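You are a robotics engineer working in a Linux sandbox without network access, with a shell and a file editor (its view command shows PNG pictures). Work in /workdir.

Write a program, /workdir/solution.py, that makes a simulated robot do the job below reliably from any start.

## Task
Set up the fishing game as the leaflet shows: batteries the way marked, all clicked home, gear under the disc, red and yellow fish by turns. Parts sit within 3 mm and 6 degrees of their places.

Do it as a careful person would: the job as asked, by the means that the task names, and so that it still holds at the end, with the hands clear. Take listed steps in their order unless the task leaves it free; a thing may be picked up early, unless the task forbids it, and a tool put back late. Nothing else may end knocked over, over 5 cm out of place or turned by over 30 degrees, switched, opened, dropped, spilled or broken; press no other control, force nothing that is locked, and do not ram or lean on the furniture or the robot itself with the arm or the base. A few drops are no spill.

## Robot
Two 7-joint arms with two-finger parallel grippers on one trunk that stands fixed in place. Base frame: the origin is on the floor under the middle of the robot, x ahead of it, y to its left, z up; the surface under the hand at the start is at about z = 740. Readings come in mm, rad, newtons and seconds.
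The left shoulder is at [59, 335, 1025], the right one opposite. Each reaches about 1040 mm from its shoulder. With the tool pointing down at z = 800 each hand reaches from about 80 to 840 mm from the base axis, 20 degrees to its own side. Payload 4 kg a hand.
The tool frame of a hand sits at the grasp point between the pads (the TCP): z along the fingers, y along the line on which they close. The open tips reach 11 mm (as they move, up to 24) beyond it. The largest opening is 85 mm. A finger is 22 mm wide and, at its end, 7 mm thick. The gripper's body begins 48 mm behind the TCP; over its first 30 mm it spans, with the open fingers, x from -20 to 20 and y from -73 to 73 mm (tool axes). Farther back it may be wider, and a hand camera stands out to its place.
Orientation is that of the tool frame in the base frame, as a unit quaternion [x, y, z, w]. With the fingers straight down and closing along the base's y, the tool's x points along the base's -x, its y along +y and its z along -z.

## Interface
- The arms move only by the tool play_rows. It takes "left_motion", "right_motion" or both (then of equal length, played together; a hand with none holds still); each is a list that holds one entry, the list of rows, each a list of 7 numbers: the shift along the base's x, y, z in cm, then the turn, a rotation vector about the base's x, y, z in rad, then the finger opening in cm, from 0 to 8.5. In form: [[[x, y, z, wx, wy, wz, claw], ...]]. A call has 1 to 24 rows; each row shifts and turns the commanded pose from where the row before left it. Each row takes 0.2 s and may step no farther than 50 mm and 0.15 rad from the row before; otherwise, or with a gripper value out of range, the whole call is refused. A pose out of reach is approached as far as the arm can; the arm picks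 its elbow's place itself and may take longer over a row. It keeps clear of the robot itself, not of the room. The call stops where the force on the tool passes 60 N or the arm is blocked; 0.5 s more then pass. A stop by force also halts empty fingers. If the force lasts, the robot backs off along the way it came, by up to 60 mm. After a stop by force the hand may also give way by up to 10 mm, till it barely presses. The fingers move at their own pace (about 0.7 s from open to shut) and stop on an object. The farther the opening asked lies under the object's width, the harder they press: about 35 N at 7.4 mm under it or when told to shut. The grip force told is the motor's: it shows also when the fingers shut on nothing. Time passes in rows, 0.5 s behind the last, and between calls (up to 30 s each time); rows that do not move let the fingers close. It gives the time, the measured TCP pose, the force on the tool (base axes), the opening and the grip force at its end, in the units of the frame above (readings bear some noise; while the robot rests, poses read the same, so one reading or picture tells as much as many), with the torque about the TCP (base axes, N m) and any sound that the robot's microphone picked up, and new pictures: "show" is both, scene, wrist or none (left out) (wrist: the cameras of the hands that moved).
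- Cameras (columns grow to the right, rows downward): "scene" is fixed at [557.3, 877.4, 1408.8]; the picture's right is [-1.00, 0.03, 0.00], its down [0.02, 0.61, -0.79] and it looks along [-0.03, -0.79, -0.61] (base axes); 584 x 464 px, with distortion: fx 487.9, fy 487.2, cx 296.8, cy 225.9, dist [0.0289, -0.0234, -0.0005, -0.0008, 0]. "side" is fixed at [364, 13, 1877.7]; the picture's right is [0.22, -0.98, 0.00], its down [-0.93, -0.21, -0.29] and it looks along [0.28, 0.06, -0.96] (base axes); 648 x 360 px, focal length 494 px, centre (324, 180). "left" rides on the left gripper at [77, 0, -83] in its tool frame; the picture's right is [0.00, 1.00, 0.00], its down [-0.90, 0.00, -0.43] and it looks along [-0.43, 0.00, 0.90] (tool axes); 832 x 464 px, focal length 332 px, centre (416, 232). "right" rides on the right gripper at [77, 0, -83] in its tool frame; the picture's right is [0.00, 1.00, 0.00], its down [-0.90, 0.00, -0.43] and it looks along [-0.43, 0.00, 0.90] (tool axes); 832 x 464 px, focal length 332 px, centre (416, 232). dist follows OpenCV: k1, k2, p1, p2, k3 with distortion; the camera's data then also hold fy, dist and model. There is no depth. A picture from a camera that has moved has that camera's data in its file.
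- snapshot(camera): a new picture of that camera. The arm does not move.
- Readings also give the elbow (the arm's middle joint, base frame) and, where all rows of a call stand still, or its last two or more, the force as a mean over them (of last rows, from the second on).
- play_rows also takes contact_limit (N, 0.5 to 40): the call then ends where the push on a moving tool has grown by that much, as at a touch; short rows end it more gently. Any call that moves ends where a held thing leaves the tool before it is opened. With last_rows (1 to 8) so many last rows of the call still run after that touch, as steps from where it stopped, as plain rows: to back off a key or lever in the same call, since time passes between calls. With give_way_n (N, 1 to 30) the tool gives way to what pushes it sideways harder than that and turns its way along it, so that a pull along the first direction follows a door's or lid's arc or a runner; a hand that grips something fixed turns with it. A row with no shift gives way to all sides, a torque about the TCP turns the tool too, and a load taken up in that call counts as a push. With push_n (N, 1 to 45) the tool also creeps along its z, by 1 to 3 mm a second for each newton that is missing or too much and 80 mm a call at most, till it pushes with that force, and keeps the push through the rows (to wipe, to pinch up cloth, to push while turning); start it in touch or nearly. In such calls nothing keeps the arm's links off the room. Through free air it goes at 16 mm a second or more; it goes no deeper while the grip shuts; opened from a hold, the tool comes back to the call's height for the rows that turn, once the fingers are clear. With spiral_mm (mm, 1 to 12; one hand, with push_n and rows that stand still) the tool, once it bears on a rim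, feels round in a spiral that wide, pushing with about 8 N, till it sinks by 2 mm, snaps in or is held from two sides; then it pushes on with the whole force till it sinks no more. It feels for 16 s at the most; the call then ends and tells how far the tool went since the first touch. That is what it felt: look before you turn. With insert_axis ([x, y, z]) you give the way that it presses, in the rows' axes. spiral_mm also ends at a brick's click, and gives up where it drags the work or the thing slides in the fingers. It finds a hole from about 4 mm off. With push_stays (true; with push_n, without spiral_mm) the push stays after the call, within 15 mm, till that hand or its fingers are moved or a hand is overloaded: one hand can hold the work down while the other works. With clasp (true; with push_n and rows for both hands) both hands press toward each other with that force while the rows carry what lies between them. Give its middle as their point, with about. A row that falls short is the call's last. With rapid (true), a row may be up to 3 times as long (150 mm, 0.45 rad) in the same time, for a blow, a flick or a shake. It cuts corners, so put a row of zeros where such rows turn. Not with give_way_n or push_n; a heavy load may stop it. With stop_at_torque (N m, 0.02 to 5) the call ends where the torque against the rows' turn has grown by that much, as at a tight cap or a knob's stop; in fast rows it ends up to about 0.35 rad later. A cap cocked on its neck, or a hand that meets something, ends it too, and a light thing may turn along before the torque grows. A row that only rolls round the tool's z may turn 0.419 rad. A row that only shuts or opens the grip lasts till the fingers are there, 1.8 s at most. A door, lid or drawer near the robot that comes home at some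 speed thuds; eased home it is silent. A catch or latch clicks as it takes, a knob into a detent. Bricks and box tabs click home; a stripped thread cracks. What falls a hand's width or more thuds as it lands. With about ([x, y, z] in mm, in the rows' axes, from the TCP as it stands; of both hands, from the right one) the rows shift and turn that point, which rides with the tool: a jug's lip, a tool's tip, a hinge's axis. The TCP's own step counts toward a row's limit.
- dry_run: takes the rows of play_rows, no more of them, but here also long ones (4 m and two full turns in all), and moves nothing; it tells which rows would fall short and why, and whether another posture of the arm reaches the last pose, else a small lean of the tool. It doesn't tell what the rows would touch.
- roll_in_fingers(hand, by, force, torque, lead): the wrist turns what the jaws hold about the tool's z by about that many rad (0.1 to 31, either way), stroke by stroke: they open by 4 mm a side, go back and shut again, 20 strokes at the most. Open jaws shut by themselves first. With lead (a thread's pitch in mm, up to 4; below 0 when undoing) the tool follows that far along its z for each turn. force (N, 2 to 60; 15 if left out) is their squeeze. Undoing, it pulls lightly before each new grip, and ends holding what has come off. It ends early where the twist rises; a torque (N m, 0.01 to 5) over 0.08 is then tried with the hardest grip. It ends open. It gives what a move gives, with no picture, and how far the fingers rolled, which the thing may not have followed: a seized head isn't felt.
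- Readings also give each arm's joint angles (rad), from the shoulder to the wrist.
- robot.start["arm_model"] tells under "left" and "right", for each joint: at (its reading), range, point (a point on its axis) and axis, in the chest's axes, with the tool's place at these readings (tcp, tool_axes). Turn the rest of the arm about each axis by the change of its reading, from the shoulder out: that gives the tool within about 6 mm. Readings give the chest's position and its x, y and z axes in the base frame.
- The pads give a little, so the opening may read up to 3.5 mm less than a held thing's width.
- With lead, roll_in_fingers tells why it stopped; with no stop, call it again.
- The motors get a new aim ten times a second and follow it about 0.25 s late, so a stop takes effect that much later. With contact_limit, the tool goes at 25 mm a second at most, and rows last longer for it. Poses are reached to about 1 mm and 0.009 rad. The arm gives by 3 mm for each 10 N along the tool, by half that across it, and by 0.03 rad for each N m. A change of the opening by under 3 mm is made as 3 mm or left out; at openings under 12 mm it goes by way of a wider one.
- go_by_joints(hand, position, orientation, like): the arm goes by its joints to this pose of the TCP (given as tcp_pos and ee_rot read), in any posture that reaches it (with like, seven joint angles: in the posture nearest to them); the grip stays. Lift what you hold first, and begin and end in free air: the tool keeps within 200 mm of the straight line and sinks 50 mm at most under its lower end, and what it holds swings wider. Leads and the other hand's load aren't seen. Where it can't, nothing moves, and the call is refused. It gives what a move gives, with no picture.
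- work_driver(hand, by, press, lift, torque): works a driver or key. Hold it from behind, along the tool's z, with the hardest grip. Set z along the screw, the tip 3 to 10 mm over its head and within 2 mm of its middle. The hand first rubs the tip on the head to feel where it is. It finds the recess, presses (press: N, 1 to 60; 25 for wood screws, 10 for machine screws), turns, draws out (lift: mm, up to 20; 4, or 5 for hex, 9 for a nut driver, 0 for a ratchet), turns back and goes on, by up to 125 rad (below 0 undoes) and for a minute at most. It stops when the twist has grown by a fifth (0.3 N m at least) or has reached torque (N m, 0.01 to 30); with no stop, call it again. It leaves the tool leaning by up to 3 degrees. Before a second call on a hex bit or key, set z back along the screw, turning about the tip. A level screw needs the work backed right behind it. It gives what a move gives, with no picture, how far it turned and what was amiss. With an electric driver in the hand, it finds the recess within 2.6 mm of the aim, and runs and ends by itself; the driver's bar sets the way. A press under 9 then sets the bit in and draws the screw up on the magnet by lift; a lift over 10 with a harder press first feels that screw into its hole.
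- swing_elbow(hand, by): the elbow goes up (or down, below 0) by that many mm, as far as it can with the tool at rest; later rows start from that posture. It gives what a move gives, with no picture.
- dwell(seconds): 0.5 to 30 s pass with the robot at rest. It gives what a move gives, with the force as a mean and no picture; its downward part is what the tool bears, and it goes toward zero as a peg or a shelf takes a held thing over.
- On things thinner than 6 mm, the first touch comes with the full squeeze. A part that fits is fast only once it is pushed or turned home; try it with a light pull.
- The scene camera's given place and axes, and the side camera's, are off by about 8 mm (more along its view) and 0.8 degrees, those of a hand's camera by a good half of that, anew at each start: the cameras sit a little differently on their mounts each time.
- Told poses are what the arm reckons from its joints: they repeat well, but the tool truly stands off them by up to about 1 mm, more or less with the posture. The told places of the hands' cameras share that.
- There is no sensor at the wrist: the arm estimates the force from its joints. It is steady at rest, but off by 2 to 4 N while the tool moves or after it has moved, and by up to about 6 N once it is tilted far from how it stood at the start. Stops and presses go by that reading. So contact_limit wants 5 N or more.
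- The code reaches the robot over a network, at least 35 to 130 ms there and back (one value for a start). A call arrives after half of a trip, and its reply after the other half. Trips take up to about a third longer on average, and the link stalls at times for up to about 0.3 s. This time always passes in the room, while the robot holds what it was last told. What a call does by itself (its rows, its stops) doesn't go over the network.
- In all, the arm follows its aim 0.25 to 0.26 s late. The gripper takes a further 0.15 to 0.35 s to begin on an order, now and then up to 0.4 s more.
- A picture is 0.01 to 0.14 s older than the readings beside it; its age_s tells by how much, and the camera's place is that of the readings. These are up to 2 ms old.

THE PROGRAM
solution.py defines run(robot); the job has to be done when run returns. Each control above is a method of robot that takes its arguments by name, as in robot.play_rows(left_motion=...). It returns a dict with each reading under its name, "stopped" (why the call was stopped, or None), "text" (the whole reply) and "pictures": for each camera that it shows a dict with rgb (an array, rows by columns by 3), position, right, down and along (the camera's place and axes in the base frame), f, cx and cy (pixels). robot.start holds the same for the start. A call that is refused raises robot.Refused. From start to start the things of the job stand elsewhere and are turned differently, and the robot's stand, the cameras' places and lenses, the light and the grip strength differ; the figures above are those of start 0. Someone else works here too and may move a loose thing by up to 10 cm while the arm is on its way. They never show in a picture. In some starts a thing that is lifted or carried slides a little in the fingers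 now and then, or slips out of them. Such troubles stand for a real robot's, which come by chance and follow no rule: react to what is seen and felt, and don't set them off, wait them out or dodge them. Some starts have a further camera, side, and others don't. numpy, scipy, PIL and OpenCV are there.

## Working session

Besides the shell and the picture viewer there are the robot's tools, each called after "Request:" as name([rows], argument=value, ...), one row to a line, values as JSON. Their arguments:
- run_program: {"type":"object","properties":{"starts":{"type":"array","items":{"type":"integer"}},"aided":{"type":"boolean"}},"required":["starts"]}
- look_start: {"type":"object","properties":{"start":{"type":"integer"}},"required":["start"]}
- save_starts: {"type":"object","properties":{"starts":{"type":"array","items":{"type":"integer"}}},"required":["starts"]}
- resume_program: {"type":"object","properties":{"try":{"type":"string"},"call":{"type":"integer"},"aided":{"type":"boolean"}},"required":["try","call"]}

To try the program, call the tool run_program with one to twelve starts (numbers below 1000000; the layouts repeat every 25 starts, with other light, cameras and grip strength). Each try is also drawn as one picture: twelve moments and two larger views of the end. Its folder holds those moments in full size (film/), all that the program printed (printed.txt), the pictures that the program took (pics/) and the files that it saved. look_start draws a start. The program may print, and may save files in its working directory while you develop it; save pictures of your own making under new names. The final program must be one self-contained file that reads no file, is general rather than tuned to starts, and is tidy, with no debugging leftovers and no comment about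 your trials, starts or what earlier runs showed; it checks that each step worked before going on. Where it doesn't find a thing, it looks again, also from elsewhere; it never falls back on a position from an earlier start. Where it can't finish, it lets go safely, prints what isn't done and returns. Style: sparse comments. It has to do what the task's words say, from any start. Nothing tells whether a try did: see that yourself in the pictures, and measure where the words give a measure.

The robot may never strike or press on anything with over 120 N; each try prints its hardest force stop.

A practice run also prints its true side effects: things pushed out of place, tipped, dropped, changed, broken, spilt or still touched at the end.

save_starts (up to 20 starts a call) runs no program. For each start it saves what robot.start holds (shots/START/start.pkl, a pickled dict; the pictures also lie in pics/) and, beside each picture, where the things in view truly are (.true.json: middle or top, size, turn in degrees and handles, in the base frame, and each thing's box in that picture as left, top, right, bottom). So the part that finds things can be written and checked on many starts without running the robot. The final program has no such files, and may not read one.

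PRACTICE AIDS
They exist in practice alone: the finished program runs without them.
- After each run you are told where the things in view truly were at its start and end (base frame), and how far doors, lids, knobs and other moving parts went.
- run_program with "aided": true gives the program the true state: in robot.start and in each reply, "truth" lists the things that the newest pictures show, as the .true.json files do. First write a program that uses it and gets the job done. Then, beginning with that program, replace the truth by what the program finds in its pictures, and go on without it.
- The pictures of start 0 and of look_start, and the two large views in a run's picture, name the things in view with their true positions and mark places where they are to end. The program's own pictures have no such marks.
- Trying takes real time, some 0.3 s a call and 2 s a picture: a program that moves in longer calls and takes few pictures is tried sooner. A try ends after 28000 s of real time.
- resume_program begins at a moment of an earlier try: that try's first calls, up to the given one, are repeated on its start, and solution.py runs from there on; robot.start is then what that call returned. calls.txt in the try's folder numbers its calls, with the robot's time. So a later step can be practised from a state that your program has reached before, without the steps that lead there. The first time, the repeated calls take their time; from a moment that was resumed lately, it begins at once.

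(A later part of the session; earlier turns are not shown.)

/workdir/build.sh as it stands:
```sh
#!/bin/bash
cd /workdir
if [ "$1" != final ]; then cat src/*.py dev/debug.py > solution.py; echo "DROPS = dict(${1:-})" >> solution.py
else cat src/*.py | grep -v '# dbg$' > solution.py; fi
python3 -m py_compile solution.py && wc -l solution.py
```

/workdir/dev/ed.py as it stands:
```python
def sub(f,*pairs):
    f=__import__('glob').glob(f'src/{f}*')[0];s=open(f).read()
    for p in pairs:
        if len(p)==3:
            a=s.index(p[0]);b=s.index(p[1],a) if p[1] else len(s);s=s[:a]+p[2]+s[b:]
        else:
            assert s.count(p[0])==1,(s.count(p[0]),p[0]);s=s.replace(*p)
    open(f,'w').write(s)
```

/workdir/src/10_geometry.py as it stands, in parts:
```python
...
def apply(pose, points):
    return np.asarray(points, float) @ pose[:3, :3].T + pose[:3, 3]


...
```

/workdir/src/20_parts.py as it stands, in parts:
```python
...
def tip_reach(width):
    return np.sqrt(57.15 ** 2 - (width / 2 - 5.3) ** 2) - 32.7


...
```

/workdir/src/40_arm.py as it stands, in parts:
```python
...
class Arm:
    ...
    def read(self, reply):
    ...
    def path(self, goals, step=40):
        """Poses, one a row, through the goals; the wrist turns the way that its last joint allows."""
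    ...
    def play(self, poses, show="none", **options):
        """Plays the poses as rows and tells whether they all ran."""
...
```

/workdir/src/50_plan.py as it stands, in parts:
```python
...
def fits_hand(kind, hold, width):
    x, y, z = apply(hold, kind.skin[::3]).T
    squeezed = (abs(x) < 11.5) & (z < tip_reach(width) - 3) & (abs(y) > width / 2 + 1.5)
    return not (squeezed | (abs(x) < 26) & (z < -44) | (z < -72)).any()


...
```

```bash
cd /workdir; cat src/40_arm*; cat src/20_parts*
```

```text
# ---------------------------------------------------------------- arms

UPPER_ARM, FOREARM, HAND = 420.8, 314.3, 309.5
Posture = namedtuple("Posture", "stretch twist bend roll lean elbow")


class Trouble(Exception):
    """A step did not go as planned."""


class Missing(Exception):
    """The job cannot go on."""


class Arm:
    def __init__(self, robot, name):
        self.robot, self.name = robot, name
        self.side = 1 if name == "left" else -1
        start = robot.start
        self.shoulder = np.add(start["chest position"], [59, 335 * self.side, 0])
        self.clicked = False
        self.read(start)
        self.aim = self.pose
        self.opening = min(self.width, 85)
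        self.camera = Camera()
        self.home = pointing_down((420, 510 * self.side, 980), 90 * self.side)

    def read(self, reply):
        def value(key):
            return np.array(reply[f"{self.name}_{key}"], float)
        self.pose = frame(value("tcp_pos"), Rotation.from_quat(value("ee_rot")).as_matrix())
        self.force, self.width = value("contact_force"), float(value("width"))
        self.joints, self.elbow = np.degrees(value("joint angles")), value("elbow")
        self.clicked |= any(line.startswith("heard") and ("snap" in line or "click" in line)
                            for line in reply.get("text", "").split("\n"))
        self.reply = reply

    def order(self, control, **arguments):
        try:
            self.read(getattr(self.robot, control)(**arguments))
        except self.robot.Refused as refusal:
            self.aim = self.pose
            raise Trouble(f"the {self.name} arm refused a move") from refusal

    def picture(self):
        return self.camera, self.reply["pictures"][self.name]["rgb"], self.pose, self.width

    def posture(self, pose):
        """How the arm stands for a pose of the tool, with the elbow at its highest."""
        axis = pose[..., :3, 2]
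        line = pose[..., :3, 3] - HAND * axis - self.shoulder
        stretch = norm(line)
        along = np.minimum((UPPER_ARM ** 2 - FOREARM ** 2 + stretch ** 2) / (2 * stretch), UPPER_ARM)[..., None]
        hinge = unit(np.cross(Z, line))
        upper = along * unit(line) + np.sqrt(UPPER_ARM ** 2 - along ** 2) * np.cross(unit(line), hinge)
        forearm = unit(line - upper)
        bend = unit(np.cross(forearm, axis))
        return Posture(stretch, angle_about(hinge, bend, forearm), angle_between(forearm, axis),
                       angle_about(bend, -pose[..., :3, 1], axis), 90 - angle_between(upper, line * (1, 1, 0)),
                       self.shoulder + upper)

    def strain(self, pose, limit=1):
        """0 for an easy pose, more near the joints' ends, infinite beyond them or where the shoulder flips over."""
        stretch, twist, bend, roll, lean, _ = self.posture(pose)
        near = np.array([(stretch - 685) / 40, (300 - stretch) / 45, (abs(twist) - 45) / 35,
                         (bend - 95) / 17, (32 - bend) / 20, (abs(roll) - 140) / 25])
        return np.where((near.max(0) > limit) | (lean < 11 / limit ** 2), np.inf, (np.maximum(near, 0) ** 2).sum(0))

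    def eased(self, pose):
        """The pose, leaning just enough for the wrist to be neither too far nor too near."""
        axis = unit(np.cross(pose[:3, 3] - self.shoulder, Z))
        for _ in range(40):
            posture = self.posture(pose)
            way = 1 if posture.stretch > 726 or posture.bend > 113 else -1 if posture.lean < 10 else 0
            if not way:
                break
            pose = turned_about(pose, way * axis, pose[:3, 3])
        return pose

    def split(self, pose):
        """The tool's lean, the wrist's bearing from the shoulder and the tool's yaw against it."""
        lean = swing(-Z, pose[:3, 2])
        bearing = heading(pose[:3, 3] - HAND * pose[:3, 2] - self.shoulder)
        return lean, bearing, wrap(heading(turn(-lean) @ pose[:3, 0]) - bearing)

    def path(self, goals, step=40):
        """Poses, one a row, through the goals; the wrist turns the way that its last joint allows."""
        poses, start = [], self.aim
        lean, bearing, yaw = self.split(start)
        joint = -self.side * (self.joints[6] + self.joints[4] * np.cos(np.radians(self.joints[5])))
        yaw = bearing + joint + wrap(yaw - joint)
        for goal in goals:
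            new_lean, bearing, new_yaw = self.split(goal)
            if turn_between(goal, start) < 10 and norm(goal[:2, 3] - start[:2, 3]) < 30:
                new_yaw = yaw + wrap(bearing + new_yaw - yaw)
            else:
                roll = -self.posture(goal).roll
                new_yaw = bearing + roll + wrap(new_yaw - roll)
            shift = goal[:3, 3] - start[:3, 3]
            rows = int(max(norm(shift) / step, np.hypot(new_yaw - yaw, norm(new_lean - lean)) / 7.5)) + 1
            for part in np.arange(1, rows + 1) / rows:
                upright = pointing_down(start[:3, 3] + part * shift, yaw + part * (new_yaw - yaw) + 180)
                poses.append(turned_about(upright, lean + part * (new_lean - lean), upright[:3, 3]))
            start, lean, yaw = goal, new_lean, new_yaw
        return poses

    def play(self, poses, show="none", **options):
        """Plays the poses as rows and tells whether they all ran."""
        for done in range(0, len(poses), 24):
            rows = []
            for pose in poses[done:done + 24]:
                spin = np.radians(turn_of(pose[:3, :3] @ self.aim[:3, :3].T))
                row = [*(pose[:3, 3] - self.aim[:3, 3]) / 10, *spin, self.opening / 10]
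                rows.append([round(float(value), 5) for value in row])
                self.aim = pose
            options[f"{self.name}_motion"] = [rows]
            self.order("play_rows", show=show if done + 24 >= len(poses) else "none", **options)
            if self.reply["stopped"] or "out of reach" in self.reply["text"]:
                self.aim = self.pose
                return False
        return True

    def move(self, *goals, step=40, rest=0, **options):
        poses = self.path(goals, step)
        done = self.play(poses + poses[-1:] * rest, **options)
        if "out of reach" in self.reply["text"]:
            reached = np.argmin([norm((pose - self.pose)[:3, 3]) + turn_between(pose, self.pose) for pose in poses])
            self.play(self.path(poses[:reached][:-9:-1]))
        if done and norm(self.force) < 6:
            lag = self.pose[:3, 3] - self.aim[:3, 3]
            spin = turn_of(self.pose[:3, :3] @ self.aim[:3, :3].T)
            share = 1 if norm(lag) > 2 or norm(spin) > 1.2 else 0.3
            self.aim = frame(self.aim[:3, 3] + share * lag, turn(share * spin) @ self.aim[:3, :3])
        return done

    def set_fingers(self, opening, **options):
        self.opening = float(np.clip(opening, 0, 85))
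        return self.play([self.aim] * 3, **options)

    def raise_elbow(self):
        if norm(self.elbow - self.posture(self.pose).elbow) > 110:
            self.order("swing_elbow", hand=self.name, by=200)

    @property
    def flipped(self):
        return max(abs(self.joints[[0, 2, 4]])) > 115 or self.joints[5] < 0

    def unwind(self, pose):
        """Goes by the joints to a pose, with shoulder and wrist the usual way round."""
        posture = self.posture(pose)
        joints = [-self.side * self.split(pose)[1], posture.lean, 0, 90, 0, posture.bend, self.side * posture.roll]
        self.order("go_by_joints", hand=self.name, position=pose[:3, 3].tolist(), like=np.radians(joints).tolist(),
                   orientation=Rotation.from_matrix(pose[:3, :3]).as_quat().tolist())
        self.aim = self.pose


# ---------------------------------------------------------------- shapes

WOOD, PALE, BLACK, RED, PINK, YELLOW, GREEN, TEAL, BLUE, HOLE, ANY = (1 << bit for bit in range(11))
UPRIGHT, ON_SIDE, ON_EDGE, UPSIDE_DOWN = (turn(v) for v in (0 * X, 90 * Y, -90 * X, 180 * X))


def paleness(rgb):
    return rgb.min(-1) / (rgb.max(-1) + 1e-3)


def greyness(rgb):
    return np.clip(paleness(rgb), 0.66, 0.8) * 5


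def darkness(rgb):
    return -np.log(rgb.mean(-1) + 0.03)


@dataclass(eq=False)
class Kind:
    """Convex pieces with their tones, in the order in which they cover each other from above.

    Patches are pieces that show without a sharp outline. Marks are points at which a cue is
    high; they tell the turn about z where the outline does not. Grips are (point, closing
    directions or None for any across z, width, how far the tips reach past the point, cost).
    """
    name: str
    count: int
    tone: int
    pieces: list
    rests: tuple = (UPRIGHT,)
    round: bool = True
    period: float = 360
    patches: tuple = ()
    marks: np.ndarray = None
    cue: object = darkness
    grips: tuple = ()

    def __post_init__(self):
        self.skin = np.vstack([points for points, _ in [*self.pieces, *self.patches]])
        self.pieces, self.patches = ([(corners(points), tone) for points, tone in group]
                                     for group in (self.pieces, self.patches))
        self.hull = corners(self.skin)
        self.middle = (self.hull.min(0) + self.hull.max(0)) / 2 * (Z if self.round else 1)
        self.radius = norm(self.hull - self.middle).max()
        self.spins = wrap(np.arange(0, self.period, 1.5 if self.round else 180), self.period)

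    def moved(self, start, end):
        return norm(apply(end, self.hull) - apply(start, self.hull)).max()

    def righting(self, axes):
        """The smallest turn that brings these axes to one of the rests."""
        ups = [turn(Z * yaw) @ rest[2] for rest in self.rests
               for yaw in ([heading(axes[2]) - heading(rest[2])] if self.round else [0, 180])]
        return min((swing(axes @ up, Z) for up in ups), key=norm)

    def resting(self, axes, place, floor):
        """The pose with these axes whose middle is over the place and whose foot is on the floor."""
        x, y = place[:2] - (axes @ self.middle)[:2]
        return frame((x, y, floor - (self.hull @ axes[2]).min()), axes)


def corners(points):
    return points[ConvexHull(points if np.ptp(points[:, 2]) else points[:, :2]).vertices]


def fish(colour, tone, sheen):
    body = lathe([(0, 0), (10.5, 0), (11.1, 4), (11.7, 10), (12, 18), (12, 26), (10.7, 33), (8.5, 38), (7, 40), (0, 40)])
    eyes = [(*polar(11.6, angle + aside), 30.5) for angle in (-125, -55) for aside in range(-15, 16, 5)]
    return Kind(f"{colour} fish", 3, tone, [(body, tone | sheen), (circle(6.6, 39.9), HOLE)], (UPRIGHT, turn(88 * Y)),
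                marks=np.array(eyes), cue=paleness,
                grips=[((0, 0, 24), None, 24, 6, 0), ((0, 0, 20), [Z, -Z], 40, 5, 4)])


SOCKETS = [(146, 64), (146, -64)]
TUBES = [(-28, 51), (28, 51)]
POCKETS = [polar(54, angle) for angle in range(0, 360, 60)]
PLATE = lathe([(0, 8.5), (75, 8.5), (75, 27), (17, 27)])
PLATE[(norm(PLATE[:, None, :2] - POCKETS).min(1) < 13.5) & (PLATE[:, 2] > 12), 2] = 12
REEL = lathe([(0, 2.5), (9, 2.5), (9, 10.5), (0, 10.5)]) @ turn(90 * X).T + 75 * Z
BASE = Kind("base", 1, BLUE, [
    (np.vstack([box(80.3, 171.7, -79.7, 79.7, 14, 19), box(81.2, 170.8, -78.8, 78.8, 20, 20)]), BLUE),
    (lathe([(81.9, 14), (81.9, 46), (80.3, 48), (77, 48)]), BLUE),
    (box(97, 167, -35, 35, 20, 20), ANY),
    *[(box(x, x + 4.3, -31.5, 31.5, 20, 44), ANY) for x in (102, 157.7)],
    *[(box(102, 162, y - 1.5, y + 1.5, 20, 36), ANY) for y in (-30, 0, 30)],
    *[(lathe([(10.9, 20), (10.9, 50), (7, 50)], at), BLUE) for at in SOCKETS],
    (lathe([(11, 20), (11, 32), (5, 32)]), ANY), (circle(11, 32), PALE),
    (lathe([(5, 32), (5, 70), (3.2, 73), (0, 73)]), ANY), (box(55, 61, -3, 3, 20, 31), ANY)],
    round=False, patches=[(box(-98, 182, -95, 95, 0, 14, 3), WOOD), (lathe([(0, 20), (77, 20)]), BLUE),
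                          (box(106, 158, -28, 28, 20, 20), PALE)])
HOLDER = Kind("holder", 1, WOOD, [
    (box(-45, 45, -70, 70, 0, 10), WOOD), *[(lathe([(10, 10), (10, 40), (8, 40)], at), ANY) for at in TUBES]],
    round=False, marks=np.vstack([circle(radius, 40, at) for at in TUBES for radius in (2, 6)]))
LEAFLET = Kind("leaflet", 1, PALE, [(box(0, 300, -212, 212, 0, 2) @ turn(-55 * Y).T, ANY)], round=False)
BATTERY = Kind("battery", 2, RED, [
    (lathe([(0, -24), (12.8, -24), (12.8, 9)]), BLACK), (lathe([(12.8, 9), (12.8, 24), (0, 24)]), RED | PINK)],
    (ON_SIDE, UPRIGHT, UPSIDE_DOWN), grips=[((0, 0, 0), None, 25.6, 4, 0), ((0, 0, 1), [Z, -Z], 50, 6, 3)])
COVER = Kind("cover", 1, YELLOW, [
    (box(-32.8, 32.8, -35, 35, 0, 23), YELLOW | WOOD), (box(-32.8, 32.8, -35, 35, 21, 23), YELLOW),
    (box(-15.5, 15.5, -7, 7, 23, 36), YELLOW)],
    (UPRIGHT, ON_SIDE, ON_EDGE, UPSIDE_DOWN), round=False, period=180,
    grips=[((0, 0, 30), [Y, -Y], 14, 4.5, 0), ((0, 0, 14), [X, -X], 65.6, 8, 2), ((0, 0, 14), [Y, -Y], 70, 8, 2)])
GEAR = Kind("gear", 1, PALE, [
    (lathe([(0, 0), (13.5, 0), (13.5, 11), (0, 11)]), ANY), (circle(12.9, 11), PALE),
    (box(-3.25, 3.25, -3.25, 3.25, 11, 11), HOLE)],
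    period=90, marks=box(-2.8, 2.8, -2.8, 2.8, 11, 11, 1), grips=[((0, 0, 7), None, 26.7, 4, 0)])
DISC = Kind("disc", 1, TEAL, [
    (PLATE, TEAL), *[(circle(13, 27, at), HOLE) for at in POCKETS],
    (lathe([(17, 27), (17, 41), (0, 41)]), TEAL), (circle(5.3, 41), HOLE)],
    period=60, marks=np.vstack([circle(11, 27, at, 8) for at in POCKETS]), grips=[((0, 0, 35), None, 34, 5.5, 0)],
    patches=[(lathe([(75, 0), (75, 8.5)]), GREEN)])
CAP = Kind("hub cap", 1, PINK, [
    (lathe([(0, 0), (14.8, 0), (14.8, 12.5), (7, 15)]), PINK), (lathe([(6.4, 15), (6.4, 17.5), (0, 18)]), YELLOW)],
    (UPRIGHT, ON_SIDE, UPSIDE_DOWN), grips=[((0, 0, 7), None, 29.7, 4, 0), ((0, 0, 11), None, 29.7, 4, 2)])
ROD = Kind("rod", 2, GREEN, [
    (lathe([(0, 0), (5.9, 0), (5.9, 62), (3.35, 66)]), GREEN), (lathe([(3.35, 66), (2.3, 140), (0, 140)]), GREEN),
    (REEL, ANY), (lathe([(3.5, 98), (3.5, 109)], (5, 0)), ANY)],
    (UPRIGHT, ON_EDGE), marks=REEL[::5], cue=greyness,
    grips=[((0, 0, 128), None, 5.4, 14, 0), ((0, 0, 46), None, 11.8, 4, 1.5), ((0, 0, 40), None, 11.8, 2.3, 4),
           ((0, 0, 12), None, 11.8, 4, 4), ((0, 0, 128), None, 5, 3.5, 4)])
RED_FISH, YELLOW_FISH = fish("red", RED, PINK), fish("yellow", YELLOW, GREEN)
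FLOORS = [BASE, DISC, HOLDER, COVER]
KINDS = [DISC, HOLDER, COVER, BATTERY, CAP, RED_FISH, YELLOW_FISH, ROD, GEAR]


def tip_reach(width):
    return np.sqrt(57.15 ** 2 - (width / 2 - 5.3) ** 2) - 32.7


def both_sides(pieces):
    return [points * (1, side, 1) for points in pieces for side in (1, -1)]


def pads(width):
    y, z = width / 2, tip_reach(width)
    return both_sides([np.vstack([box(-11, 11, y, y + 6.1, z - 37.5, z - 3.5, 4),
                                  box(-8.2, 8.2, y, y + 6.1, z, z, 3)])])


@lru_cache(200)
def fingers(width):
    y, z = width / 2, tip_reach(width)
    link = np.vstack([box(-14, 14, y + 14, y + 24, z - 50, z - 48, 7), box(-14, 14, 30, 73, -75, -75, 10)])
    return pads(width) + both_sides([box(-8, 8, y + 5, y + 13, z - 42, z - 7, 4),
                                     box(-12, 12, y, y + 15, z - 70, z - 37, 6), link])


@lru_cache(200)
def hand_hull(width):
    return corners(np.vstack([*fingers(width), WRIST]))


PALM = box(-22, 22, -40, 40, -100, -50, 10)
WRIST = np.vstack([box(-20, 20, -70, 70, -100, -48, 10), box(65, 100, -20, 20, -115, -77, 10),
                   box(-62, -37, -18, 18, -122, -78, 10), box(35, 80, -46, 46, -185, -120, 10),
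                   lathe([(38, -85), (38, -135), (46, -140), (46, -355)], step=14)])
```

```bash
cd /workdir; export OMP_NUM_THREADS=1; (time python dev/plan.py 0 25) 2>&1 | tail -32
```

```text
0 4s battery:5.7r,1.4l cover:12.1l,1.4l
1 2s
2 2s
3 2s
4 2s
5 2s
6 2s
7 2s
8 2s
9 2s
10 2s
11 2s
12 2s
13 3s gear:6.3r,1.8r
14 2s
15 2s
16 2s
17 1s
18 2s
19 2s
20 2s
21 2s
22 2s
23 2s
24 2s

real	0m45.543s
user	0m43.108s
sys	0m2.387s
```

```bash
cd /workdir; export OMP_NUM_THREADS=1; cat > tmp/e.py <<'EOF'
exec(open('dev/ed.py').read())
sub('50',('''    x, y, z = apply(hold, kind.skin[::3]).T
    squeezed = (abs(x) < 11.5) & (z < tip_reach(width) - 3) & (abs(y) > width / 2 + 1.5)
''','''    x, y, z = apply(hold, kind.skin[::3]).T
    squeezed = (abs(x) < 11.5) & (z < tip_reach(width) + 1 - np.maximum(abs(x) - 8, 0)) & (abs(y) > width / 2 + 1.5)
'''))
sub('40',('''            self.play(self.path(poses[:reached][:-9:-1]))''','''            self.play(self.path(poses[:reached][:-9:-1]), options.get("show", "none"))'''))
EOF
python tmp/e.py; ./build.sh "{'*':0.6,'rod':1,'cover':1,'hub cap':1,'battery':1}"; (python dev/plan.py 0 25 | grep -v 's$' &  timeout 500 python dev/drop.py 0 60 | tail -12; wait)
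```

```text
2065 solution.py
0 4s battery:5.7r,1.4l cover:12.1l,1.4l
13 3s gear:6.3r,1.8r
ok   49 battery [130. 123.  24.] t0 1s 8r:40>50 1l:0>0
ok   50 yellow fish [ -51. -189.   12.] t88 1s 7r:40>48 1r:0>0
ok   51 hub cap [-47. 128.   9.] t180 3s 15r:55>35 6l:50>40
ok   52 rod [ 106. -144.    6.] t90 1s 6r:40>50
ok   53 yellow fish [-56. -83.  34.] t0 0s 1r:0>0
ok   54 disc [-179.    1.   20.] t0 0s 1l:0>0
ok   55 rod [248. -37.  16.] t90 1s 14r:31>60 1r:0>0
ok   56 hub cap [ -28. -152.    9.] t0 0s 0l:0>0
ok   57 battery [226. -94.  24.] t180 1s 8r:45>45 1l:0>0
ok   58 red fish [-173.  -54.   20.] t0 0s 1l:0>0
ok   59 yellow fish [  38. -123.   20.] t0 0s 1r:0>0
TOTAL 60 60
```

```bash
cd /workdir; cat src/35_scene*
```

```text
# ---------------------------------------------------------------- the things on the table

def on_table(points):
    x, y = points[..., 0], points[..., 1]
    return (x > 220) & (x < 1060) & (y > -740) & (y < 620)


class Relief:
    """A height map of some things."""

    def __init__(self, things):
        self.maps = {0: np.full((650, 900), TABLE, np.float32)}
        for thing in things:
            points = apply(thing.pose, thing.kind.skin)
            np.maximum.at(self.maps[0], self.cells(points), points[:, 2].astype(np.float32))
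        self.maps[0] = cv2.morphologyEx(self.maps[0], cv2.MORPH_CLOSE, np.ones((3, 3), np.uint8))

    def cells(self, points):
        return tuple(np.clip((points[:, :2] + (0, 900)) // 2, 0, (649, 899)).astype(int).T)

    def heights(self, points, margin=0):
        if margin not in self.maps:
            disc = cv2.getStructuringElement(cv2.MORPH_ELLIPSE, (margin // 2 * 2 + 1,) * 2)
            self.maps[margin] = cv2.dilate(self.maps[0], disc)
        return self.maps[margin][self.cells(points)]

    def gap(self, points):
        """How high the lowest of the points are above what is under them."""
        foot = points[:, 2].min()
        return foot - float(np.median(self.heights(points[points[:, 2] < foot + 1])))

    def sunk(self, points, margin=0):
        """The share of the points that are inside the things."""
        return np.mean(self.heights(points, margin) > points[:, 2] + 3)

    def overlap(self, points, margin):
        """How far the points must rise to be clear of all that comes within margin of them sideways."""
        return float((self.heights(points, margin) - points[:, 2]).max())


@dataclass(eq=False)
class Thing:
    """A thing with its pose, which is relative to its carrier once it is seated on one."""
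    kind: Kind
    place: np.ndarray
    carrier: object = None
    sights: list = field(default_factory=list)
    votes: np.ndarray = 0
    view: View = None
    askew: bool = False
    doubted: bool = False
    fallen: bool = False

    @property
    def pose(self):
        return self.carrier.pose @ self.place if self.carrier else self.place

    @pose.setter
    def pose(self, pose):
        self.place = inverse(self.carrier.pose) @ pose if self.carrier else pose

    @property
    def middle(self):
        return apply(self.pose, self.kind.middle)

    def attach(self, carrier):
        pose, self.carrier = self.pose, carrier
        self.pose, self.sights, self.votes, self.askew = pose, [], self.votes / 5, False

    def refit(self, sights, spread, reaches=(6, 3, 2), axes=UPRIGHT):
        """Fits the pose; spread says how far it may shift along and turn about the axes."""
        pose, middle = self.pose, self.middle

        def changed(change):
            return nudged(pose, (change.reshape(2, 3) @ axes.T).ravel(), middle)
        change = fit(sights, lambda trial: [changed(trial)] * len(sights), spread, reaches)
        self.pose = changed(change)
        return change

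    def spin(self, view, clear):
        """Turns the thing about its z to where its marks have shown best."""
        kind = self.kind
        marks = kind.marks @ turn(kind.spins[:, None] * Z).transpose(0, 2, 1)
        uv = view.project(apply(self.pose, marks))
        cue, seen = kind.cue(sample(view.rgb, uv)), sample(clear.astype(np.float32), uv)
        eye = apply(inverse(self.pose), view.pose[:3, 3]) - kind.marks.mean(0)
        if kind.cue is paleness:
            seen = seen * np.clip(5 * (marks * (1, 1, 0.08) / 12) @ unit(eye) - 0.5, 0, 1)
        if seen.max() > 0.5 and self.pose[2, 2] > 0.8:
            self.votes = self.votes + (seen * (cue - np.median(cue[seen > 0.5]) - 0.1)).sum(1) / norm(eye) ** 3
            best = self.votes.argmax()
            self.place, self.votes = self.place @ flat(0, 0, 0, kind.spins[best]), np.roll(self.votes, -best)


def blobs(mask):
    """Pixel count and middle of each patch, largest first."""
    solid = cv2.morphologyEx(mask.astype(np.uint8), cv2.MORPH_OPEN, np.ones((3, 3), np.uint8))
    _, _, stats, middles = cv2.connectedComponentsWithStats(solid)
    return sorted(zip(stats[1:, cv2.CC_STAT_AREA], middles[1:]), key=lambda blob: -blob[0])[:12]


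def best_pose(view, kind, uv, floor, tones, clear):
    """The resting pose near a pixel that matches the picture best, and its match."""
    def tried(pose, slack, yaw=0):
        pose = turned_about(pose, Z * yaw, apply(pose, kind.middle))
        match, seen, pose = likeness(view, kind, pose, tones, clear, slack * kind.radius + 4)
        return match + 0.15 * (seen - 1), pose

    def best(options, count):
        return sorted(options, key=first, reverse=True)[:count]
    results = []
    for rest in kind.rests:
        place = view.ground(uv, apply(kind.resting(rest, 0 * X, floor), kind.middle)[2])
        sweeps = [range(0, 360, 15), [0], [-10, -5, 0, 5, 10], [-2, 0, 2]]
        if kind.round and abs(rest[2, 2]) > 0.9:
            sweeps = [[0]] * 4
        options = [(0, kind.resting(rest, place, floor))]
        for yaws, slack, count in zip(sweeps, (0.6, 0.2, 0.1, 0.05), (8, 2, 1, 1)):
            options = best([tried(pose, slack, yaw) for _, pose in options for yaw in yaws], count)
        results.append((options[0][0] - 0.06 * (rest is not kind.rests[0]), options[0][1]))
    return best(results, 1)[0]


def spots_in_space(kind, pictures, place):
    """The points near a place at which several pictures show the kind's tone, best first."""
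    grid = np.mgrid[-250:251:5, -250:251:5, 5:100:5].T + np.r_[place[:2], TABLE]
    grid, size = grid.reshape(-1, grid.shape[2], 3), np.median(np.ptp(kind.hull, axis=0))
    shown = np.sort([sample(cv2.GaussianBlur(np.float32((tones & kind.tone > 0) & clear), (0, 0), 0.4 * size),
                            view.project(grid)) for view, tones, clear in pictures], axis=0)
    support = np.sqrt(shown).sum(0) * (shown[-2] > 0.15) * on_table(grid)
    for _ in range(3):
        if support.max() > 0:
            spot = grid.reshape(-1, 3)[support.argmax()]
            support[norm(grid - spot) < kind.radius + 15] = 0
            yield spot


def pose_in_space(kind, pictures, spot, floors):
    """The pose near a spot, at any slant, that matches several pictures best, and its match."""
    def compared(pose, slack):
        return [likeness(view, kind, pose, tones, clear, slack) for view, tones, clear in pictures]

    def judged(pose):
        match, seen = np.array([result[:2] for result in compared(pose, 1)]).T
        return match @ seen / max(seen.sum(), 1.7), pose

    def centred(pose, slack):
        middle = apply(pose, kind.middle)
        stiffness, pull = 0.003 * np.eye(3), 0
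        for (view, _, _), (match, seen, found) in zip(pictures, compared(pose, slack)):
            ray = unit(middle - view.pose[:3, 3])
            across = match ** 2 * seen * (np.eye(3) - np.outer(ray, ray))
            stiffness, pull = stiffness + across, pull + across @ (found - pose)[:3, 3]
        return judged(shifted(pose, np.linalg.solve(stiffness, pull)))

    def sharpened(pose):
        thing = Thing(kind, pose @ flat(0, 0, 0, heading(pose[2]) + 90) if kind is ROD else pose)
        thing.refit([(view, kind.pieces, clear, 1) for view, _, clear in pictures], (6, 6, 6, 8, 8, 8), (6, 4, 3, 2, 2))
        shares = [view.edges(kind.pieces, thing.pose, clear, 1)[3] for view, _, clear in pictures]
        skin = apply(thing.pose, kind.skin)
        unlikely = 3 * floors.sunk(skin) + np.clip(-(floors.overlap(skin, 0) + 3) / 30, 0, 0.25)
        unlikely += np.interp(norm(kind.righting(pose[:3, :3])), (0, 90, 120), (0, 0.15, 1))
        if kind is COVER and pose[2, 2] > 0.5:
            handle = np.mean([view.edges(kind.pieces[2:], thing.pose, clear, 2)[3] for view, _, clear in pictures])
            unlikely += np.interp(handle, (0.08, 0.28), (0.2, -0.2))
        return judged(thing.pose)[0] + np.mean(shares) - unlikely, thing.pose

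    def rested(pose):
        pose = turned_about(pose, kind.righting(pose[:3, :3]), apply(pose, kind.middle))
        return shifted(pose, -floors.gap(apply(pose, kind.skin)) * Z)

    def distinct(options, count):
        kept = []
        for match, pose in sorted(options, key=first, reverse=True):
            if len(kept) < count and all(angle_between(pose[:3, 2], other[:3, 2]) > 25 for _, other in kept):
                kept.append((match, pose))
        return kept
    chance = np.random.default_rng(0)
    slants = [turn(Z * yaw) @ turn(chance.normal(0, 12, 3)) @ rest for rest in kind.rests for yaw in range(0, 360, 10)]
    slants += list(Rotation.random(200, chance).as_matrix())
    options = [centred(frame(spot - axes @ kind.middle, axes), 0.6 * kind.radius + 4) for axes in slants]
    for spread, count in ((14, 10), (9, 8), (5, 6), (3, 5)):
        options = [max([(match, pose)] + [centred(turned_about(pose, lean, apply(pose, kind.middle)), 8)
                                          for lean in chance.normal(0, spread, (16, 3))], key=first)
                   for match, pose in distinct(options, count)]
    flip = turned_about(np.eye(4), 180 * X, Z * (kind.pieces[0][0].min(0) + kind.pieces[0][0].max(0)) / 2)
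    best = max((sharpened(trial) for _, pose in options for trial in (pose, rested(pose))), key=first)
    return judged(max(best, sharpened(best[1] @ flip), sharpened(rested(best[1] @ flip)), key=first)[1])


def rough_base(view, kind, clear):
    spots = [uv for area, uv in blobs(grown((view.tones & BLUE > 0) & clear, 1))[:3]
             if area > 1500 and on_table(view.ground(uv, TABLE))]
    return max((best_pose(view, kind, uv, TABLE, view.tones, clear) for uv in spots), key=first, default=(0, None))


def shows_bore(view, pose):
    bore, face = (sample(view.rgb, view.project(apply(pose, points))).mean()
                  for points in (box(-2, 2, -2, 2, 11, 11), circle(8, 11)))
    return bore < 0.75 * face


def find_leaflet(views):
    """Seen from above, the leaflet's foot is a long pale strip at the same place in all views."""
    x, y = np.mgrid[650:1050:3, -500:500:3]
    grid = np.dstack([x, y, np.full(x.shape, TABLE)])
    total, count = 0.0067, 0.01
    for view in views:
        colours, clear = (sample(image, view.project(grid)) for image in (view.rgb, view.clear.astype(np.float32)))
        total, count = total + clear * np.clip(colours[..., 2] / (colours[..., 0] + 1e-3), 0.66, 0.8), count + clear
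    results = []
    for yaw in range(-20, 21):
        back, side = np.tensordot(turn(-yaw * Z)[:2, :2], np.mgrid[-99:100:3, -240:241:3], 1)
        paper = (back > 0) & (back < 15) & (abs(side) < 210)
        around = (abs(back) < 15) & (abs(side) < 235) & ~paper
        step = cv2.filter2D(total / count, -1, paper / paper.sum() - around / around.sum())
        results.append((step.max(), flat(*grid.reshape(-1, 3)[step.argmax()], yaw)))
    step, pose = max(results, key=first)
    return [Thing(LEAFLET, pose)] if step > 0.035 else []


def calibrate(camera, views, base):
    """Corrects the camera's mount by its views of the base and of the finger pads."""
    mount, edge = camera.mount, np.zeros(SHAPE, bool)
    edge[:335] = True
    sights = [(view, BASE.pieces, ~grown(~view.clear, 25), 1) for view in views]
    sights += [(view, [(corners(pad), HOLE) for pad in pads(view.width)], edge, 1 / len(views)) for view in views]

    def poses_for(change):
        undo = mount @ inverse(mount @ frame(change[:3], turn(change[3:6])))
        moved = base @ flat(change[6], change[7], 0, change[8])
        return ([view.tool @ undo @ inverse(view.tool) @ moved for view in views]
                + [view.tool @ undo for view in views])
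    spread = [6, 6, 6, 0.6, 0.6, 0.6, 30, 30, 10]
    change = fit(sights[:len(views)], poses_for, spread, (30, 30, 20, 12, 6, 3))
    change = fit(sights, poses_for, spread, (8, 4, 2), change)
    shares = np.reshape([view.edges(pieces, pose, clear, 2)[3]
                         for (view, pieces, clear, _), pose in zip(sights, poses_for(change))], (2, -1))
    if shares[0].min() > 0.65 and shares[1].max() > 0.55:
        camera.mount, camera.calibrated = mount @ frame(change[:3], turn(change[3:6])), True


class Scene:
    def __init__(self):
        self.things, self.kept = [], {}
        self.base, self.held = Thing(BASE, np.eye(4), doubted=True), None
        self.seated = []

    def of(self, *kinds):
        return [thing for thing in self.things if thing.kind in kinds]

    def loose(self, kind):
        return [thing for thing in self.of(kind) if not thing.carrier and not thing.doubted]

    def riders(self, thing):
        """The fish in the disc, which are followed as part of it."""
        return [part for part in self.seated if part.carrier is thing and thing.kind is DISC]

    def relief(self, *without):
        without += (self.held, *[thing for thing in self.seated if thing.kind is BATTERY])
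        return Relief([thing for thing in self.things if thing not in without])

    def in_the_way(self, kind, pose):
        """The loose parts that lie where a thing of this kind is to go."""
        room = Relief([Thing(kind, pose)])
        return [thing for thing in self.things if thing.kind.grips and not thing.carrier
                and room.heights(apply(thing.pose, thing.kind.skin)).max() > TABLE]

    def floors(self, kind):
        """The relief of what a thing of this kind may lie on."""
        things = [thing for thing in self.of(*FLOORS)
                  if kind.grips and thing.kind is not kind and thing is not self.held]
        key = np.round([thing.pose[:3] * (50, 50, 50, 0.3) for thing in things]).tobytes()
        if key not in self.kept:
            self.kept = {**dict(list(self.kept.items())[-4:]), key: Relief(things)}

    def clear_for(self, view, thing):
        """The pixels at which nothing comes between the camera and the thing."""
        for other in [thing] + self.things:
            if other not in view.depth:
                view.depth[other] = view.depths(apply(other.pose, other.kind.skin))
        own = np.where(view.depth[thing] < 9999, view.depth[thing], norm(thing.middle - view.pose[:3, 3]))
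        others = [other for other in self.things if other not in [thing] + self.riders(thing)]
        nearest = np.min([own] + [view.depth[other] for other in others], axis=0)
        return view.clear & (nearest > own - 4).repeat(4, 0).repeat(4, 1)

    def settle(self, thing):
        """Rests a thing squarely on what is under it, if it nearly does."""
        kind, axes = thing.kind, thing.pose[:3, :3]
        lean = kind.righting(axes)
        if norm(lean) < (2 if kind is ROD and axes[2, 2] < 0.5 else 9):
            thing.pose = turned_about(thing.pose, lean, thing.middle)
        gap = self.floors(kind).gap(apply(thing.pose, kind.skin))
        if -15 < gap < (25 if kind is ROD and axes[2, 2] > 0.98 else 5):
            thing.pose = shifted(thing.pose, -gap * Z)

    def follow(self, view, thing):
        """Fits the thing to the picture; false if it is not there, None if the picture cannot tell."""
        kind, clear = thing.kind, self.clear_for(view, thing)
        if kind is BASE or kind is DISC and thing in self.seated:
            return self.trace(view, thing, clear)
        sight = (view, kind.pieces, clear, 1)
        match, seen, pose = likeness(view, kind, thing.pose, view.tones, clear, 12)
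        if seen < 0.45:
            return None
        if match < (0.8 if kind is DISC else 0.5):
            return None if match > 0.2 and (seen < 0.8 or kind is ROD) and kind is not DISC else False
        distance = norm(view.pose[:3, 3] - thing.middle)
        if thing.view and distance > 280 and seen < 0.7 and kind.grips:
            return None
        if kind is COVER and seen > 0.8:
            other, _, crosswise = likeness(view, kind, pose @ flat(0, 0, 0, 90), view.tones, clear, 4)
            thing.votes += (match - other) * (seen - 0.8) / distance ** 3
            pose, thing.votes = crosswise if thing.votes < 0 else pose, abs(thing.votes)
        fits = []
        for thing.pose in (shifted(pose, thing.middle - apply(pose, kind.middle)), pose):
            thing.refit([sight], (5, 5, 0.1, 0.1, 0.1, 1 if kind.round else 10))
            fits.append((view.edges(kind.pieces, thing.pose, clear, 1)[3], thing.pose))
        thing.pose = pose = max(fits, key=first)[1]
        thing.view = view
        if kind.grips and distance < 280 and seen > 0.7 and not thing.carrier:
            thing.sights = thing.sights[-2:] + [sight]
            if len(thing.sights) > 1:
                thing.refit(thing.sights, (6, 6, 4, 5, 5, 10))
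            if min(old.edges(pieces, thing.pose, free, 2)[3] for old, pieces, free, _ in thing.sights) < 0.4:
                thing.pose, thing.sights = pose, [sight]
        if not thing.carrier and not thing.askew:
            self.settle(thing)
        if kind.marks is not None:
            thing.spin(view, clear)
        thing.refit([sight], (5, 5, 0.3, 0.1, 0.1, 10), (4, 2))
        return True

    def trace(self, view, thing, clear):
        """Follows the base or the disc on it by edges alone, of which a small part is enough."""
        pieces = thing.kind.pieces + [(apply(part.place, points), tone)
                                      for part in self.riders(thing) for points, tone in part.kind.pieces]
        if len(view.outline(pieces, thing.pose, clear)[0]) < 50:
            return None
        before, sights = thing.place, [(view, pieces, clear, 1)]
        for spin in (0, 7, -7, 14, -14, 21, -21, 28, -28) if thing.carrier else [0]:
            if thing.carrier:
                thing.place = flat(0, 0, before[2, 3], heading(before[:, 0]) + spin)
                thing.refit(sights, (1, 1, 0.01, 0.01, 0.01, 5), (12, 6, 3, 2))
            else:
                thing.place = flat(*before[:2, 3], TABLE, heading(before[:, 0]))
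                thing.refit(sights, (3, 3, 0.3, 0.1, 0.1, 2), (10, 5, 3, 2))
            points, _, _, share = view.edges(pieces, thing.pose, clear, 2)
            thing.match = len(points), share  # dbg
            if share > 0.5 and (thing.kind.moved(before, thing.place) < 6 or share > 0.62 and len(points) > 90):
                thing.view, thing.doubted = view, False
                return True
        thing.place, thing.doubted = before, True
        return False

    def search(self, view, kind, tones, clear):
        for area, uv in blobs((tones & kind.tone > 0) & clear):
            place = view.ground(uv, TABLE + 20)
            size = np.sqrt(area) * apply(inverse(view.pose), place)[2] / FOCAL
            if not on_table(place) or size < 0.3 * np.median(np.ptp(kind.hull, axis=0)):
                continue
            match, pose = best_pose(view, kind, uv, TABLE, tones, clear)
            gap = self.floors(kind).gap(apply(pose, kind.skin))
            if gap < -3 and match > 0.3:
                match, pose = best_pose(view, kind, uv, TABLE - gap, tones, clear)
            thing = Thing(kind, pose)
            if match < 0.5 or not self.follow(view, thing):
                continue
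            match, seen, _ = likeness(view, kind, thing.pose, tones, self.clear_for(view, thing) & clear)
            thing.match = np.round([match, seen], 2)  # dbg
            if kind is GEAR and not shows_bore(view, thing.pose):
                continue
            if match + 0.15 * (seen - 1) > 0.68 and self.floors(kind).sunk(apply(thing.pose, kind.skin)) < 0.3:
                self.things.append(thing)
                self.explain(view, thing, tones, clear)

    def search_base(self, view):
        """Looks for the base together with the parts that are on it."""
        whole, clear = copy(BASE), view.clear
        whole.pieces = BASE.pieces + [
            (apply(inverse(self.base.pose) @ thing.pose, points), tone if thing.kind in FLOORS and tone < HOLE else ANY)
            for thing in self.seated for points, tone in thing.kind.pieces]
        if self.held:
            clear = clear & (view.paint(self.held.kind.pieces, self.held.pose) == 0)
        match, pose = rough_base(view, whole, clear)
        if match > 0.65:
            found = Thing(whole, pose)
            found.refit([(view, whole.pieces, clear, 1)], (10, 10, 0.1, 0.1, 0.1, 10), (20, 10, 5, 3))
            points, _, _, share = view.edges(whole.pieces, found.pose, clear, 3)
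            if share > 0.55 and len(points) > 120:
                self.base.pose, self.base.view, self.base.doubted, view.depth = found.pose, view, False, {}
                self.things += [self.base] * (self.base not in self.things)

    def search_holder(self, view, tones, clear):
        """Rods that are not known elsewhere count as standing in the holder till it is seen empty."""
        for holder in self.of(HOLDER):
            for at in TUBES:
                rod = Thing(ROD, holder.pose @ flat(*at, 10))
                self.things = [other for other in self.things if other.kind is not ROD or other.carrier
                               or other.view is view or not 6 < norm(other.middle - rod.middle) < 25]
                vacant = all(norm(other.middle - rod.middle) > 25 for other in self.of(ROD))
                found = vacant and self.follow(view, rod)
                if found or found is None and len(self.of(ROD)) < ROD.count:
                    self.things.append(rod)
                    self.explain(view, rod, tones, clear)

    def explain(self, view, thing, tones, clear):
        """Takes a known thing out of the picture."""
        pieces = thing.kind.pieces + thing.kind.patches
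        for tone in {tone for _, tone in pieces}:
            area = grown(view.paint([piece for piece in pieces if piece[1] == tone], thing.pose), 3)
            if thing.kind in FLOORS:
                tones[area] &= ~np.uint16(tone)
            else:
                clear[area] = False

    def unexplained(self, view):
        tones, clear = view.tones.copy(), view.clear.copy()
        covered = [{DISC: GEAR, COVER: BATTERY}.get(thing.kind) for thing in self.seated]
        for thing in self.things:
            if thing.kind not in covered:
                self.explain(view, thing, tones, clear)
        return tones, clear

    def verdicts(self, thing, views):
        """For each picture that has the thing's place in sight, whether it bears the pose out."""
        for view in views:
            clear = self.clear_for(view, thing)
            match, seen, _ = likeness(view, thing.kind, thing.pose, view.tones, clear, 1)
            if seen > 0.6:
                yield match > 0.65 and view.edges(thing.kind.pieces, thing.pose, clear, 3)[3] > 0.45

    def hunt(self, kind, place, views, known):
        """Finds a part that may lie in any way, in pictures of one place from several sides."""
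        for thing in [thing for thing in self.things if thing.kind.grips and not thing.carrier]:
            skin, verdicts = apply(thing.pose, thing.kind.skin), list(self.verdicts(thing, views))
            plain = skin[:, 2].min() < TABLE + 2 or thing.kind is ROD and thing.pose[2, 2] > 0.98
            sunk = self.floors(thing.kind).sunk(skin)
            if thing in known:
                if verdicts.count(False) > (0 if sunk > 0.1 else 1):
                    self.things.remove(thing)
            elif not (plain and sunk < 0.005 and verdicts and all(verdicts)):
                self.things.remove(thing)
        if any(thing not in known for thing in self.loose(kind)):
            return
        pictures = [(view, *self.unexplained(view)) for view in views]
        for spot in spots_in_space(kind, pictures, place):
            thing = Thing(kind, frame(spot - kind.rests[0] @ kind.middle + 8 * Z, kind.rests[0]))
            near = [(view, tones, clear & self.clear_for(view, thing)) for view, tones, clear in pictures]
            match, pose = pose_in_space(kind, near, spot, self.floors(kind))
            thing.pose = pose = shifted(pose, max(TABLE - apply(pose, kind.hull)[:, 2].min(), 0) * Z)
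            thing.match = round(match, 2)  # dbg
            if match > 0.55 and on_table(thing.middle) and self.relief().overlap(apply(pose, kind.skin), 4) > -10:
                self.settle(thing)
                thing.askew = kind.moved(pose, thing.pose) > 3.5
                thing.pose = pose if thing.askew else thing.pose
                thing.sights = [(view, kind.pieces, clear, 1) for view, _, clear in near
                                if view.edges(kind.pieces, pose, clear, 2)[3] > 0.45]
                self.things.append(thing)
                return

    def notice(self, view):
        """Brings the list of things up to date with a new picture."""
        if self.base in self.things:
            self.follow(view, self.base)
        if self.base.doubted:
            self.search_base(view)
        if self.base.doubted:
            return
        for disc in self.of(DISC):
            if disc in self.seated:
                self.follow(view, disc)
        for kind in KINDS:
            for thing in self.loose(kind):
                if self.follow(view, thing) is False:
                    self.things.remove(thing)
        tones, clear = self.unexplained(view)
        for kind in KINDS:
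            if kind is ROD:
                self.search_holder(view, tones, clear)
            if sum(thing.view is view or bool(thing.carrier) for thing in self.of(kind) if not thing.fallen) < kind.count:
                self.search(view, kind, tones, clear)
```

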